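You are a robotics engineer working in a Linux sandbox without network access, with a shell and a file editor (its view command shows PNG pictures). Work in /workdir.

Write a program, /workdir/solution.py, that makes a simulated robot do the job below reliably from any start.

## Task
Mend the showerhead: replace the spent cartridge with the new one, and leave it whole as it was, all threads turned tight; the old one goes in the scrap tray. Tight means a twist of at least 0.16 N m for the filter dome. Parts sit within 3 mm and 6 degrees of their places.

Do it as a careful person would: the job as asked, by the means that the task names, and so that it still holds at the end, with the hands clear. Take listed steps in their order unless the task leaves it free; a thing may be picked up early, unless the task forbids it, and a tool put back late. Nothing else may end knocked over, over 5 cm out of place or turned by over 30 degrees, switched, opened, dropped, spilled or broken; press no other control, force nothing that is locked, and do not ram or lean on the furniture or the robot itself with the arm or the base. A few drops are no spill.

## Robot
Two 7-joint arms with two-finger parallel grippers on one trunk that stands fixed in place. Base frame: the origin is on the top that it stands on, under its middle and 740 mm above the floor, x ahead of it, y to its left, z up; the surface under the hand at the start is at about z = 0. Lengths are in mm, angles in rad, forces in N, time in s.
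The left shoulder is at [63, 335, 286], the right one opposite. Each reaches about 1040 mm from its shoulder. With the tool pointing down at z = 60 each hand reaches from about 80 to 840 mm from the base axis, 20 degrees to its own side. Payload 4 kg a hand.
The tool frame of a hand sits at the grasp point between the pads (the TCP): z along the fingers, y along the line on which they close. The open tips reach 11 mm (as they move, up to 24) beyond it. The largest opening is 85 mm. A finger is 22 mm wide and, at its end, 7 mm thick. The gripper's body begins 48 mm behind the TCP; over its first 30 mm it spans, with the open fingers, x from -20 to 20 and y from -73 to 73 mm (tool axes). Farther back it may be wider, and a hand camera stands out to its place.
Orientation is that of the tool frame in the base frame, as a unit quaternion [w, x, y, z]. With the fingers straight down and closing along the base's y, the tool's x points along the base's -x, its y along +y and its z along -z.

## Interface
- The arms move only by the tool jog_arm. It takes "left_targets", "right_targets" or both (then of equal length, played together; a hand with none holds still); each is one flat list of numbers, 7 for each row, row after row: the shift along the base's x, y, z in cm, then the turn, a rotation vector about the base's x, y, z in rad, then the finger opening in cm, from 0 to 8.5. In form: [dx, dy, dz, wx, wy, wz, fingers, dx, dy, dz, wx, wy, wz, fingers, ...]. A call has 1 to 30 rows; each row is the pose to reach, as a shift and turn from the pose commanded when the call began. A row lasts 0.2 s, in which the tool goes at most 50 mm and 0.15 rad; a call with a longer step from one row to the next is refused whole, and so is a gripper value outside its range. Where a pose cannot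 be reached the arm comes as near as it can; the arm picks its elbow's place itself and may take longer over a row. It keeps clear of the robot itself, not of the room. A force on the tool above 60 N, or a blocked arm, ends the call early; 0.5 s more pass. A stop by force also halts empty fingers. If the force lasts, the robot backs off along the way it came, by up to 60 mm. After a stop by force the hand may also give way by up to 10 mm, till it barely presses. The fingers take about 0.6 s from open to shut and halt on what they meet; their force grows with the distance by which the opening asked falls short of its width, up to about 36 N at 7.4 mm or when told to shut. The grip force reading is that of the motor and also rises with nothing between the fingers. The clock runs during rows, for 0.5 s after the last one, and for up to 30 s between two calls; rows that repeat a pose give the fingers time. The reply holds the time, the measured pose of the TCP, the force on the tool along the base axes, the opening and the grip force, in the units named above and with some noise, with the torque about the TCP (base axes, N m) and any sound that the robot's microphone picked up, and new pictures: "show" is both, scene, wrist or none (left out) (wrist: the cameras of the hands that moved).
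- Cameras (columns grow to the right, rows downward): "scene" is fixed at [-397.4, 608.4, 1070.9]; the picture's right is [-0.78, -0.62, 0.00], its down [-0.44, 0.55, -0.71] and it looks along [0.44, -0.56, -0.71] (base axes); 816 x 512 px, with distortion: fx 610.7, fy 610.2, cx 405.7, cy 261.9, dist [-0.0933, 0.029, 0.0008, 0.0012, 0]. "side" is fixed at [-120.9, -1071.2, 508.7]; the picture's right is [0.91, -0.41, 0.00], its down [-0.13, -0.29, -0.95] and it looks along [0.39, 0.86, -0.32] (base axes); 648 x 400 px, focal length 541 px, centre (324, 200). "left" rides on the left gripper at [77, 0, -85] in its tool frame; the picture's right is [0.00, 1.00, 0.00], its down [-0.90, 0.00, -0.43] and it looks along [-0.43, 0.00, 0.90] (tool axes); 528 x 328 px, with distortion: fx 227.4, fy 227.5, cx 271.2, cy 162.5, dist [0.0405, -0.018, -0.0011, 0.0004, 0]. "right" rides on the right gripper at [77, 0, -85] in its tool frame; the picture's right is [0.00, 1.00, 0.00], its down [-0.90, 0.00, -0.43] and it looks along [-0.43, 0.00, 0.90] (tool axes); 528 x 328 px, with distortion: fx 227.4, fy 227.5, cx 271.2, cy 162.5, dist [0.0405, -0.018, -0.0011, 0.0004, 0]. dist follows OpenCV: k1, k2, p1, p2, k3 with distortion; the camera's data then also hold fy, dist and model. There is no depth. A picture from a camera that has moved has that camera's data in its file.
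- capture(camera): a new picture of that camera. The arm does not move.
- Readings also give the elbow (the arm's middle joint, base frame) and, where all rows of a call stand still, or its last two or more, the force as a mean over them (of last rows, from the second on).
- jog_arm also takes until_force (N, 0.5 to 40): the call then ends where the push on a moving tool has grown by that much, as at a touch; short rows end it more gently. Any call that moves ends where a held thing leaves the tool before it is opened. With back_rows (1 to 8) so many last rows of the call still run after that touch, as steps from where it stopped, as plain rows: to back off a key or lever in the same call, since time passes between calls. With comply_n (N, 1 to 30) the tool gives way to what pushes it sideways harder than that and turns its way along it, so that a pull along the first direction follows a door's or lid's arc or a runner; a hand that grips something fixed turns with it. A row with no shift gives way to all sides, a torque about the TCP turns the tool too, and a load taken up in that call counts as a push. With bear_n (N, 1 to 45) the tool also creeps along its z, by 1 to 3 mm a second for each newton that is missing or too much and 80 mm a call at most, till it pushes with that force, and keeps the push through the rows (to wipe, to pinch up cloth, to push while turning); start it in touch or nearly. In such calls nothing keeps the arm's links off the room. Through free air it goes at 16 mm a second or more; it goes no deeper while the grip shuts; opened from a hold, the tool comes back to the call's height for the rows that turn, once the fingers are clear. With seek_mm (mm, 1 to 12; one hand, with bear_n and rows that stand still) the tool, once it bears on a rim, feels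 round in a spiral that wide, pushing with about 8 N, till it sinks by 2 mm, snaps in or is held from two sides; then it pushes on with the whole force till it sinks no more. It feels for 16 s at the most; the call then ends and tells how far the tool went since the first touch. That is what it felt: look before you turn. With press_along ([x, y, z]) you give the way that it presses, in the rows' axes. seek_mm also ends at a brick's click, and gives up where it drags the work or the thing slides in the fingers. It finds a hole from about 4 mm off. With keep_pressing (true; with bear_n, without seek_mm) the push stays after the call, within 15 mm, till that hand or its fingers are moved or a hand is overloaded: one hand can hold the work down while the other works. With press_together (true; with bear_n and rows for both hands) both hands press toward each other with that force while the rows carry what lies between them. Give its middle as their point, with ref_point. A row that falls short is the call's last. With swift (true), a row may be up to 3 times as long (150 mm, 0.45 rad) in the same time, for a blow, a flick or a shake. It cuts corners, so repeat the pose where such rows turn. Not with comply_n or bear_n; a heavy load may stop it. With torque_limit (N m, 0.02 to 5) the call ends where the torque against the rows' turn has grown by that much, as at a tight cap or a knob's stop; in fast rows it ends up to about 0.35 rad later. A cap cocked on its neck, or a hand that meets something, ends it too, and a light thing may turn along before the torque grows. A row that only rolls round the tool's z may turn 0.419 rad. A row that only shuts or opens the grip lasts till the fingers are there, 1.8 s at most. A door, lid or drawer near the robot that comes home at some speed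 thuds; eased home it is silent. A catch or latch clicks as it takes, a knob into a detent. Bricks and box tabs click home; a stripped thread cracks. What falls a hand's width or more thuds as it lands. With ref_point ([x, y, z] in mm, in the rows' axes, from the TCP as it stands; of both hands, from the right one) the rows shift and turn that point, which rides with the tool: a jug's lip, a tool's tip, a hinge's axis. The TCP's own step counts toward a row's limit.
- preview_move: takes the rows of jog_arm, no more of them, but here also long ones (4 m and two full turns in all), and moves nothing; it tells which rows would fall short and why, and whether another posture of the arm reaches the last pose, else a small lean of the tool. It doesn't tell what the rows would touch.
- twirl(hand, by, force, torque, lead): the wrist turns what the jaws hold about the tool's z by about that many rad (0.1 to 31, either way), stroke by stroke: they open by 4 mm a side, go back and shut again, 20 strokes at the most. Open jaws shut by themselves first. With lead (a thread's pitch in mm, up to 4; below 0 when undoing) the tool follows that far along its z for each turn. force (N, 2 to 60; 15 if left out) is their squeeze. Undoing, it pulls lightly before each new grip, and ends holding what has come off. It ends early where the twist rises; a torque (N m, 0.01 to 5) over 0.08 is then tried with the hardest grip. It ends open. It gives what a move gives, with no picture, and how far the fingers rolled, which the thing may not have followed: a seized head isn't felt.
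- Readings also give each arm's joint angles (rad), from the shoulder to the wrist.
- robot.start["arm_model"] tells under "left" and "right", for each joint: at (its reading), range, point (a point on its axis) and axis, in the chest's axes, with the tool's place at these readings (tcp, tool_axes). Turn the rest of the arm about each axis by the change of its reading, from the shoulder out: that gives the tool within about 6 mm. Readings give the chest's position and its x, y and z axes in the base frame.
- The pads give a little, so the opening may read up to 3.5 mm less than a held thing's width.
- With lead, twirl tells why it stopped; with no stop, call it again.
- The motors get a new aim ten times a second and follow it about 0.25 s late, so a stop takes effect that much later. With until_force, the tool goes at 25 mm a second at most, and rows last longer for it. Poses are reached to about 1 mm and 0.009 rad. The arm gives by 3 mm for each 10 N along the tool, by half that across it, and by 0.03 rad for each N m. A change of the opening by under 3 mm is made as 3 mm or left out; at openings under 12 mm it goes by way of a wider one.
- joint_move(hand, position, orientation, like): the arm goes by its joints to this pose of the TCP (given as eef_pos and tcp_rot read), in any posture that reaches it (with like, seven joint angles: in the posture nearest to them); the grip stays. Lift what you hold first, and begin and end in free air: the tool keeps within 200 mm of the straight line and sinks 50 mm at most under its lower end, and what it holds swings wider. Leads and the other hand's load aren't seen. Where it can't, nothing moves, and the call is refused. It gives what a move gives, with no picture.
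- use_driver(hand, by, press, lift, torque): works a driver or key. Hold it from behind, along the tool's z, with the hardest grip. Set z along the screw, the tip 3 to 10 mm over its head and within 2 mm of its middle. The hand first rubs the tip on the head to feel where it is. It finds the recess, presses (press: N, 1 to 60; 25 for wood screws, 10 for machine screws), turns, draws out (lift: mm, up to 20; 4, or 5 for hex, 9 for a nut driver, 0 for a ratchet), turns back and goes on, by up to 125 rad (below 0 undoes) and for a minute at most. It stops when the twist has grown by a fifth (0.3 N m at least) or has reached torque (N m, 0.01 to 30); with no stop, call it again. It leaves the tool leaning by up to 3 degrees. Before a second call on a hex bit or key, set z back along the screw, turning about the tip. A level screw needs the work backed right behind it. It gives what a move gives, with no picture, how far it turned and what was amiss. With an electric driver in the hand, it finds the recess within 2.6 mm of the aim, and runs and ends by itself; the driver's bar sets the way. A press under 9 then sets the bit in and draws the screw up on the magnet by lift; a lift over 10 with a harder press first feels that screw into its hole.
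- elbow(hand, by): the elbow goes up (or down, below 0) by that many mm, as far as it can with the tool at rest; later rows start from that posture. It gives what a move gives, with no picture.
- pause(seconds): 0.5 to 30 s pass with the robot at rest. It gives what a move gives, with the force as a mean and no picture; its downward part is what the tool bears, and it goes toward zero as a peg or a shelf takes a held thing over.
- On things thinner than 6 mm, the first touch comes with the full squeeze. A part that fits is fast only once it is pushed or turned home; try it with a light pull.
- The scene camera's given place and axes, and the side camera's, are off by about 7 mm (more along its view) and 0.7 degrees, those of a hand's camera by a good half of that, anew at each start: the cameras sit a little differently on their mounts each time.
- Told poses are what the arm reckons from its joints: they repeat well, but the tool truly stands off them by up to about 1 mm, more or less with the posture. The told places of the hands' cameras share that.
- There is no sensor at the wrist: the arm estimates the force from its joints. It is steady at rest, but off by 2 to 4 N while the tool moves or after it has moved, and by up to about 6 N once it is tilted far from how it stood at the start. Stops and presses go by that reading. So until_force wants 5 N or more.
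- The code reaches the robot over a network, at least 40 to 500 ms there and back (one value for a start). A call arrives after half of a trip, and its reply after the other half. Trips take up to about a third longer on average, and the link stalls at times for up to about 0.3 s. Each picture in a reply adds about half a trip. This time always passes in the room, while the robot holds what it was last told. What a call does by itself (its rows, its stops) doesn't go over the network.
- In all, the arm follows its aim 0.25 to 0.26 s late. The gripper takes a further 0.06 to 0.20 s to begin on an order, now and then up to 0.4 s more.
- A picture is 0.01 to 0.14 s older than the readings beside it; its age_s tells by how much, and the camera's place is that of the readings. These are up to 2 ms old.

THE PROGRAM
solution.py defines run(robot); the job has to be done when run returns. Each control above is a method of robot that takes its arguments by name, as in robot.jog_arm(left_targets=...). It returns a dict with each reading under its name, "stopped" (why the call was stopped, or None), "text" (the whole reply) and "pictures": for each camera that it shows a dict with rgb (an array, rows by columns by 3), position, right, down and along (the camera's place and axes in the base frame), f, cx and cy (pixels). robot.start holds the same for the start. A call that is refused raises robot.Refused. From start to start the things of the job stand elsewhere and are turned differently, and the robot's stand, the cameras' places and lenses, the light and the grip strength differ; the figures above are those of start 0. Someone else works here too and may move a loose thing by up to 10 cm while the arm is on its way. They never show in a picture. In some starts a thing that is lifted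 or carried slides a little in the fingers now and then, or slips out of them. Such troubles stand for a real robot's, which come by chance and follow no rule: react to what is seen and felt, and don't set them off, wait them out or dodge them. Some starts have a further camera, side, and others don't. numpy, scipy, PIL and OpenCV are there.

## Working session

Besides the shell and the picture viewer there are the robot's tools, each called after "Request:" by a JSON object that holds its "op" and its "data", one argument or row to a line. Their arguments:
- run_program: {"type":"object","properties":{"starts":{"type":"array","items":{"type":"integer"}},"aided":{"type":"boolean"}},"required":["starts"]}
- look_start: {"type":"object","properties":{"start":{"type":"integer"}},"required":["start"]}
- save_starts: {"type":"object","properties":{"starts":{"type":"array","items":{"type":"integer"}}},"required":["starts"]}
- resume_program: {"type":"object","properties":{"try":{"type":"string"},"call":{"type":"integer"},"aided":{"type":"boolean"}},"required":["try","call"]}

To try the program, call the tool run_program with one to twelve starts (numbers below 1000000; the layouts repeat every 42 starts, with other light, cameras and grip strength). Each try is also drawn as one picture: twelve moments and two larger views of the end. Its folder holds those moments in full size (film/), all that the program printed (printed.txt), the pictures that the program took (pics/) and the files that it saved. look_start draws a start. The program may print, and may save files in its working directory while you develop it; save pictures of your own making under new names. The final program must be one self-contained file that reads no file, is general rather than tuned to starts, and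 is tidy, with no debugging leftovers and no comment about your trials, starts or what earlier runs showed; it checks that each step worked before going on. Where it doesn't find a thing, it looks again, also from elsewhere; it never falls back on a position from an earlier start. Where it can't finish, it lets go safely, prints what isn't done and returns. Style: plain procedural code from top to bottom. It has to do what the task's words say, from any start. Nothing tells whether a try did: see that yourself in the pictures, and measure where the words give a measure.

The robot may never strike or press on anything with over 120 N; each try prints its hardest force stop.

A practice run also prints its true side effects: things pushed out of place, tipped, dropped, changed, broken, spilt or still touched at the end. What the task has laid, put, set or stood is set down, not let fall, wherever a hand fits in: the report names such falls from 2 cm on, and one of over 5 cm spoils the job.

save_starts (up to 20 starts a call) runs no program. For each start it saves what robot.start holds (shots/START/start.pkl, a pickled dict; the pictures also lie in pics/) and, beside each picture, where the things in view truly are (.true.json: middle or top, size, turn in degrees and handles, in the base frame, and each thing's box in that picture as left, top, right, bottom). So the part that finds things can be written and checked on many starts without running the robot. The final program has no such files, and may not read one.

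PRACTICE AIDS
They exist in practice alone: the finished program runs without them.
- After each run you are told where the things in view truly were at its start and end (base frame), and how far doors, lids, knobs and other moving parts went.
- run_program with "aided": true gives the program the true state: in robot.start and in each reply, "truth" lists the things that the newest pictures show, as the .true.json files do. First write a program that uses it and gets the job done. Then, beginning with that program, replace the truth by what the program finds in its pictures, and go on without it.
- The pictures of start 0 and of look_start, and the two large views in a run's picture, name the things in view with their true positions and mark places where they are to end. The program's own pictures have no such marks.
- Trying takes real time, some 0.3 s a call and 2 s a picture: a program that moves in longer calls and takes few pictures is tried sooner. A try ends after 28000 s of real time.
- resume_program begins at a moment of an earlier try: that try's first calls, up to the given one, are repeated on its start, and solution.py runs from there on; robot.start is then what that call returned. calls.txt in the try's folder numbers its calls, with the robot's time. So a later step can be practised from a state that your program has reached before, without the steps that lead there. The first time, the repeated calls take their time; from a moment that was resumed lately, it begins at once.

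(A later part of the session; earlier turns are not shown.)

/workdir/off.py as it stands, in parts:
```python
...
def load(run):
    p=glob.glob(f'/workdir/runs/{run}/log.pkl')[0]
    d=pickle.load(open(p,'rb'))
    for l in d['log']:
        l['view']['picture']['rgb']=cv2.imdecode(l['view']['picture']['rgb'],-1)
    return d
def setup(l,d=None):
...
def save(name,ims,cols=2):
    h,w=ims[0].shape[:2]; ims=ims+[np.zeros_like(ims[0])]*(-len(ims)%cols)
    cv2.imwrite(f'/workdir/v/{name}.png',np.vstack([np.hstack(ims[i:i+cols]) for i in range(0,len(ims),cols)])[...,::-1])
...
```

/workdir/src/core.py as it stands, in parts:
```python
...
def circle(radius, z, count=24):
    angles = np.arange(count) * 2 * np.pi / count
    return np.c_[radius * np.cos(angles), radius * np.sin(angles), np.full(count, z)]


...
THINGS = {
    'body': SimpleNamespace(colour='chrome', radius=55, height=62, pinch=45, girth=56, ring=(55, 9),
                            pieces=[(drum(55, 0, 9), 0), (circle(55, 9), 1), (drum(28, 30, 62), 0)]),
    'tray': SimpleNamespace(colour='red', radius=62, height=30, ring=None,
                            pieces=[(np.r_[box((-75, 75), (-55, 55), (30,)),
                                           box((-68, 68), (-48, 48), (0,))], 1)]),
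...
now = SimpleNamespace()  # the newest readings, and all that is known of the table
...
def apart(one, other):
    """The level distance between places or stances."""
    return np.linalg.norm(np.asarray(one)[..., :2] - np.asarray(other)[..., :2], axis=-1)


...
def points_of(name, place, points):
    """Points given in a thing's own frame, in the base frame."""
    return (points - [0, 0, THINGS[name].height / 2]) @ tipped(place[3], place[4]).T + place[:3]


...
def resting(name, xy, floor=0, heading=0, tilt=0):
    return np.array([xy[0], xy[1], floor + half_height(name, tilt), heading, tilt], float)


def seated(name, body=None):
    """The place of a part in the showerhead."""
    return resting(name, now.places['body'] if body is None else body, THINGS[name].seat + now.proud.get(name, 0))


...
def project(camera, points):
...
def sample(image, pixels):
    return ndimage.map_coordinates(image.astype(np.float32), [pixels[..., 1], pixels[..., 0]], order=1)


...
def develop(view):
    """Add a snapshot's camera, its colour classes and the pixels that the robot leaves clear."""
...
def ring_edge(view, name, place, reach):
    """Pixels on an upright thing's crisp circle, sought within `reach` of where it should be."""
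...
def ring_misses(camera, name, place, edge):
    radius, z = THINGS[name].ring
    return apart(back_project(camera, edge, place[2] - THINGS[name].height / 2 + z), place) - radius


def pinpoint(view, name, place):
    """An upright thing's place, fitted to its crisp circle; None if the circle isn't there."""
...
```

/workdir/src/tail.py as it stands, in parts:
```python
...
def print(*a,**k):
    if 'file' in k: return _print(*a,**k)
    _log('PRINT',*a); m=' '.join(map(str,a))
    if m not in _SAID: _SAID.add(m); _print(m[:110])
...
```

```bash
cd /workdir && cat > t18.py <<'E'
from off import *
from scipy.optimize import least_squares
def feats(v,name):
    th=C.THINGS[name]; out=[]
    for proud in range(0,33,4):
        place=C.resting(name,now.places['body'],th.seat+proud); ex=C.pinpoint(v,name,place)
        if ex is None: continue
        e=C.ring_edge(v,name,ex,2); m=C.ring_misses(v.camera,name,ex,e)
        top=C.points_of(name,ex,np.array([C.circle(14,56)]))
        out.append((proud,round(float(C.apart(ex,place)),1),int((abs(m)<0.7).sum()),len(e),round(float(C.sample(v.colour[th.colour],C.project(v.camera,top)).mean()),2)))
    return out
crops=[]
for run in sorted(glob.glob('runs/02[45]_*')):
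    run=run[5:]; d=load(run); n=0
    for i,l in enumerate(d['log']):
        st=l['state']
        if l.get('wanted')=='body' and st['stack'] in(['new'],['spent']) and not st['held'] and n<(3 if '73' not in run else 9):
            v=setup(l,d); C.develop(v); name=st['stack'][0]
            ex=C.pinpoint(v,'body',now.places['body'])
            if ex is not None: now.places['body']=ex
            if '73' in run and name=='spent': continue
            f=feats(v,name); n+=1
            f=[x for x in f if x[1]<4.5]
            print(run,i,name,'z%.0f'%v.tool[0][2],f[:4])
            if name=='new' and (n==2 or '73' in run):
                c=C.project(v.camera,C.seated('new')[:3]+[0,0,23]).astype(int); im=np.pad(v.picture['rgb'],((60,60),(60,60),(0,0)))[c[1]:c[1]+120,c[0]:c[0]+120]
                crops.append(cv2.resize(im,None,fx=2,fy=2,interpolation=cv2.INTER_CUBIC))
save('a',crops[:24],6)
E
python3 t18.py
```

```text
024_start43 22 spent z134 [(0, 0.6, 62, 64, 0.92), (20, 2.6, 11, 33, 0.23), (24, 2.3, 18, 47, 0.22)]
024_start43 31 new z124 [(0, 1.0, 68, 72, 1.0), (4, 3.5, 56, 72, 1.0), (24, 2.9, 14, 35, 0.33), (32, 2.0, 22, 51, 0.25)]
024_start43 32 new z138 [(0, 1.0, 70, 72, 1.0), (4, 3.3, 66, 72, 1.0)]
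024_start44 26 spent z134 [(0, 1.1, 71, 72, 0.59), (20, 4.1, 16, 37, 0.15), (24, 1.9, 15, 42, 0.13), (28, 3.9, 14, 36, 0.09)]
024_start44 36 new z125 [(0, 0.7, 62, 66, 1.0), (4, 3.5, 63, 66, 1.0), (24, 2.6, 17, 38, 0.34)]
024_start44 37 new z138 [(0, 0.7, 64, 69, 1.0), (4, 3.1, 68, 69, 1.0), (24, 3.6, 11, 41, 0.38), (28, 3.9, 12, 41, 0.33)]
024_start46 23 spent z134 [(0, 1.6, 47, 51, 1.0), (24, 2.1, 16, 41, 0.27)]
024_start46 25 spent z134 [(0, 1.6, 30, 43, 0.99), (32, 1.8, 20, 52, 0.0)]
024_start46 27 spent z134 [(0, 1.5, 57, 61, 1.0), (24, 2.4, 18, 38, 0.25)]
025_start47 23 spent z127 [(0, 0.6, 51, 54, 0.66), (4, 3.4, 47, 54, 0.66)]
025_start47 25 spent z126 [(0, 1.3, 58, 60, 0.96), (4, 4.1, 41, 59, 0.96)]
025_start47 27 spent z126 [(0, 1.1, 67, 69, 0.89), (4, 3.6, 44, 69, 0.9), (28, 2.9, 23, 50, 0.29), (32, 1.5, 17, 44, 0.27)]
025_start48 23 spent z134 [(0, 1.8, 49, 52, 1.0), (16, 4.1, 19, 33, 0.28), (20, 0.6, 24, 41, 0.27), (24, 1.9, 14, 52, 0.21)]
025_start48 31 new z126 [(0, 0.1, 69, 71, 1.0), (4, 2.7, 62, 71, 1.0), (20, 2.3, 17, 43, 0.5), (24, 3.7, 17, 43, 0.36)]
025_start48 32 new z137 [(0, 0.2, 72, 72, 1.0), (4, 2.5, 67, 72, 1.0), (28, 3.2, 18, 55, 0.33), (32, 0.3, 20, 46, 0.31)]
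025_start67 23 spent z134 [(0, 2.3, 36, 46, 1.0), (8, 3.9, 19, 42, 0.37), (12, 2.6, 26, 40, 0.29), (16, 1.2, 16, 46, 0.18)]
025_start67 25 spent z134 [(0, 0.5, 61, 72, 0.85), (4, 1.2, 52, 72, 0.83), (8, 1.6, 38, 69, 0.81), (12, 2.3, 33, 70, 0.82)]
025_start67 37 new z135 [(0, 3.8, 28, 56, 1.0), (4, 1.4, 41, 69, 1.0), (8, 1.2, 66, 69, 1.0), (12, 4.1, 41, 66, 1.0)]
025_start68 23 spent z134 [(0, 2.4, 38, 48, 1.0), (12, 3.4, 28, 43, 0.3), (16, 0.1, 23, 51, 0.2), (28, 3.9, 28, 45, 0.0)]
025_start68 32 new z126 [(0, 0.5, 69, 70, 1.0), (4, 3.0, 54, 70, 1.0), (24, 3.2, 20, 49, 0.37), (28, 2.2, 19, 41, 0.33)]
025_start68 33 new z138 [(0, 0.6, 67, 69, 1.0), (4, 3.0, 53, 69, 1.0), (24, 4.2, 13, 45, 0.37), (32, 1.8, 19, 49, 0.33)]
025_start69 23 spent z134 [(0, 1.3, 57, 60, 0.87), (20, 3.0, 22, 48, 0.24), (24, 3.0, 21, 45, 0.23), (28, 4.3, 21, 56, 0.17)]
025_start69 32 new z126 [(0, 0.7, 66, 69, 1.0), (4, 3.3, 44, 65, 1.0), (20, 2.6, 16, 42, 0.49), (28, 1.9, 24, 54, 0.33)]
025_start69 33 new z137 [(0, 0.7, 67, 68, 1.0), (4, 3.1, 44, 68, 1.0), (32, 2.2, 17, 53, 0.33)]
025_start70 23 spent z135 [(0, 2.2, 51, 54, 1.0), (20, 1.2, 17, 43, 0.25), (32, 3.7, 20, 39, 0.0)]
025_start70 32 new z135 [(4, 2.1, 26, 69, 1.0), (8, 0.8, 68, 69, 1.0), (12, 3.3, 56, 70, 1.0), (32, 2.8, 13, 44, 0.37)]
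025_start70 33 new z144 [(0, 4.0, 23, 65, 1.0), (4, 1.7, 35, 69, 1.0), (8, 0.8, 67, 69, 1.0), (12, 3.2, 54, 69, 1.0)]
025_start71 23 spent z134 [(0, 2.1, 49, 55, 1.0), (16, 3.4, 15, 36, 0.29), (20, 0.8, 14, 42, 0.27), (24, 3.3, 10, 43, 0.25)]
025_start71 35 new z127 [(0, 0.9, 71, 72, 1.0), (4, 3.5, 48, 72, 1.0), (24, 3.3, 18, 52, 0.32), (28, 2.4, 18, 53, 0.29)]
025_start71 36 new z137 [(0, 0.8, 71, 72, 1.0), (4, 3.0, 60, 72, 1.0), (28, 2.9, 17, 37, 0.33), (32, 0.6, 29, 55, 0.31)]
025_start72 23 spent z134 [(0, 0.7, 72, 72, 0.62), (4, 4.4, 35, 72, 0.63), (20, 1.7, 18, 47, 0.18), (24, 3.5, 22, 51, 0.16)]
025_start72 31 new z125 [(0, 0.8, 64, 68, 1.0), (4, 3.1, 68, 68, 1.0), (24, 3.0, 14, 34, 0.36), (28, 3.4, 18, 45, 0.33)]
025_start72 32 new z137 [(0, 0.9, 64, 69, 1.0), (4, 3.2, 68, 69, 1.0), (28, 3.0, 19, 48, 0.3), (32, 0.4, 20, 45, 0.31)]
025_start73 50 new z163 [(0, 3.6, 19, 38, 1.0), (24, 2.5, 22, 52, 0.83), (28, 3.0, 22, 57, 0.8), (32, 4.0, 17, 54, 0.76)]
025_start73 51 new z142 [(0, 3.4, 21, 37, 1.0), (24, 0.7, 28, 53, 0.73), (32, 3.0, 21, 44, 0.67)]
025_start73 52 new z161 [(0, 3.5, 22, 37, 1.0), (28, 3.5, 28, 53, 0.82)]
025_start73 53 new z137 [(0, 3.5, 20, 35, 1.0), (32, 2.7, 21, 44, 0.66)]
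025_start73 54 new z167 [(16, 4.1, 23, 57, 0.95), (24, 4.4, 27, 56, 0.79), (32, 0.8, 20, 53, 0.55)]
025_start73 55 new z141 [(0, 3.6, 19, 36, 1.0), (16, 4.3, 7, 48, 1.0), (32, 3.0, 23, 41, 0.64)]
025_start73 56 new z168 [(12, 2.6, 26, 50, 0.9), (16, 4.0, 30, 55, 0.86), (20, 4.2, 29, 56, 0.83), (24, 4.1, 30, 54, 0.78)]
025_start73 57 new z140 [(0, 3.5, 20, 35, 1.0), (32, 3.4, 23, 40, 0.67)]
025_start73 58 new z168 [(12, 3.9, 20, 57, 1.0), (32, 0.7, 30, 52, 0.56)]
025_start74 23 spent z132 [(0, 1.1, 56, 60, 0.98), (4, 3.8, 45, 61, 0.98), (32, 2.7, 20, 52, 0.32)]
025_start74 25 spent z134 [(0, 1.3, 68, 72, 0.84), (4, 2.7, 55, 72, 0.84), (8, 4.0, 33, 72, 0.84), (12, 4.2, 32, 60, 0.86)]
025_start74 33 new z134 [(0, 3.6, 29, 48, 1.0), (4, 0.6, 39, 52, 1.0), (8, 2.4, 51, 53, 1.0), (28, 4.3, 17, 43, 0.36)]
025_start75 23 spent z127 [(0, 0.4, 64, 66, 0.65), (4, 3.0, 42, 62, 0.65)]
025_start75 25 spent z126 [(0, 0.4, 53, 55, 0.67), (4, 3.0, 43, 54, 0.68), (20, 3.9, 14, 50, 0.24), (28, 3.0, 16, 33, 0.21)]
025_start75 27 spent z134 [(0, 0.9, 55, 63, 0.55), (20, 3.3, 25, 53, 0.08), (24, 2.1, 20, 44, 0.0), (32, 3.2, 19, 32, 0.12)]
```

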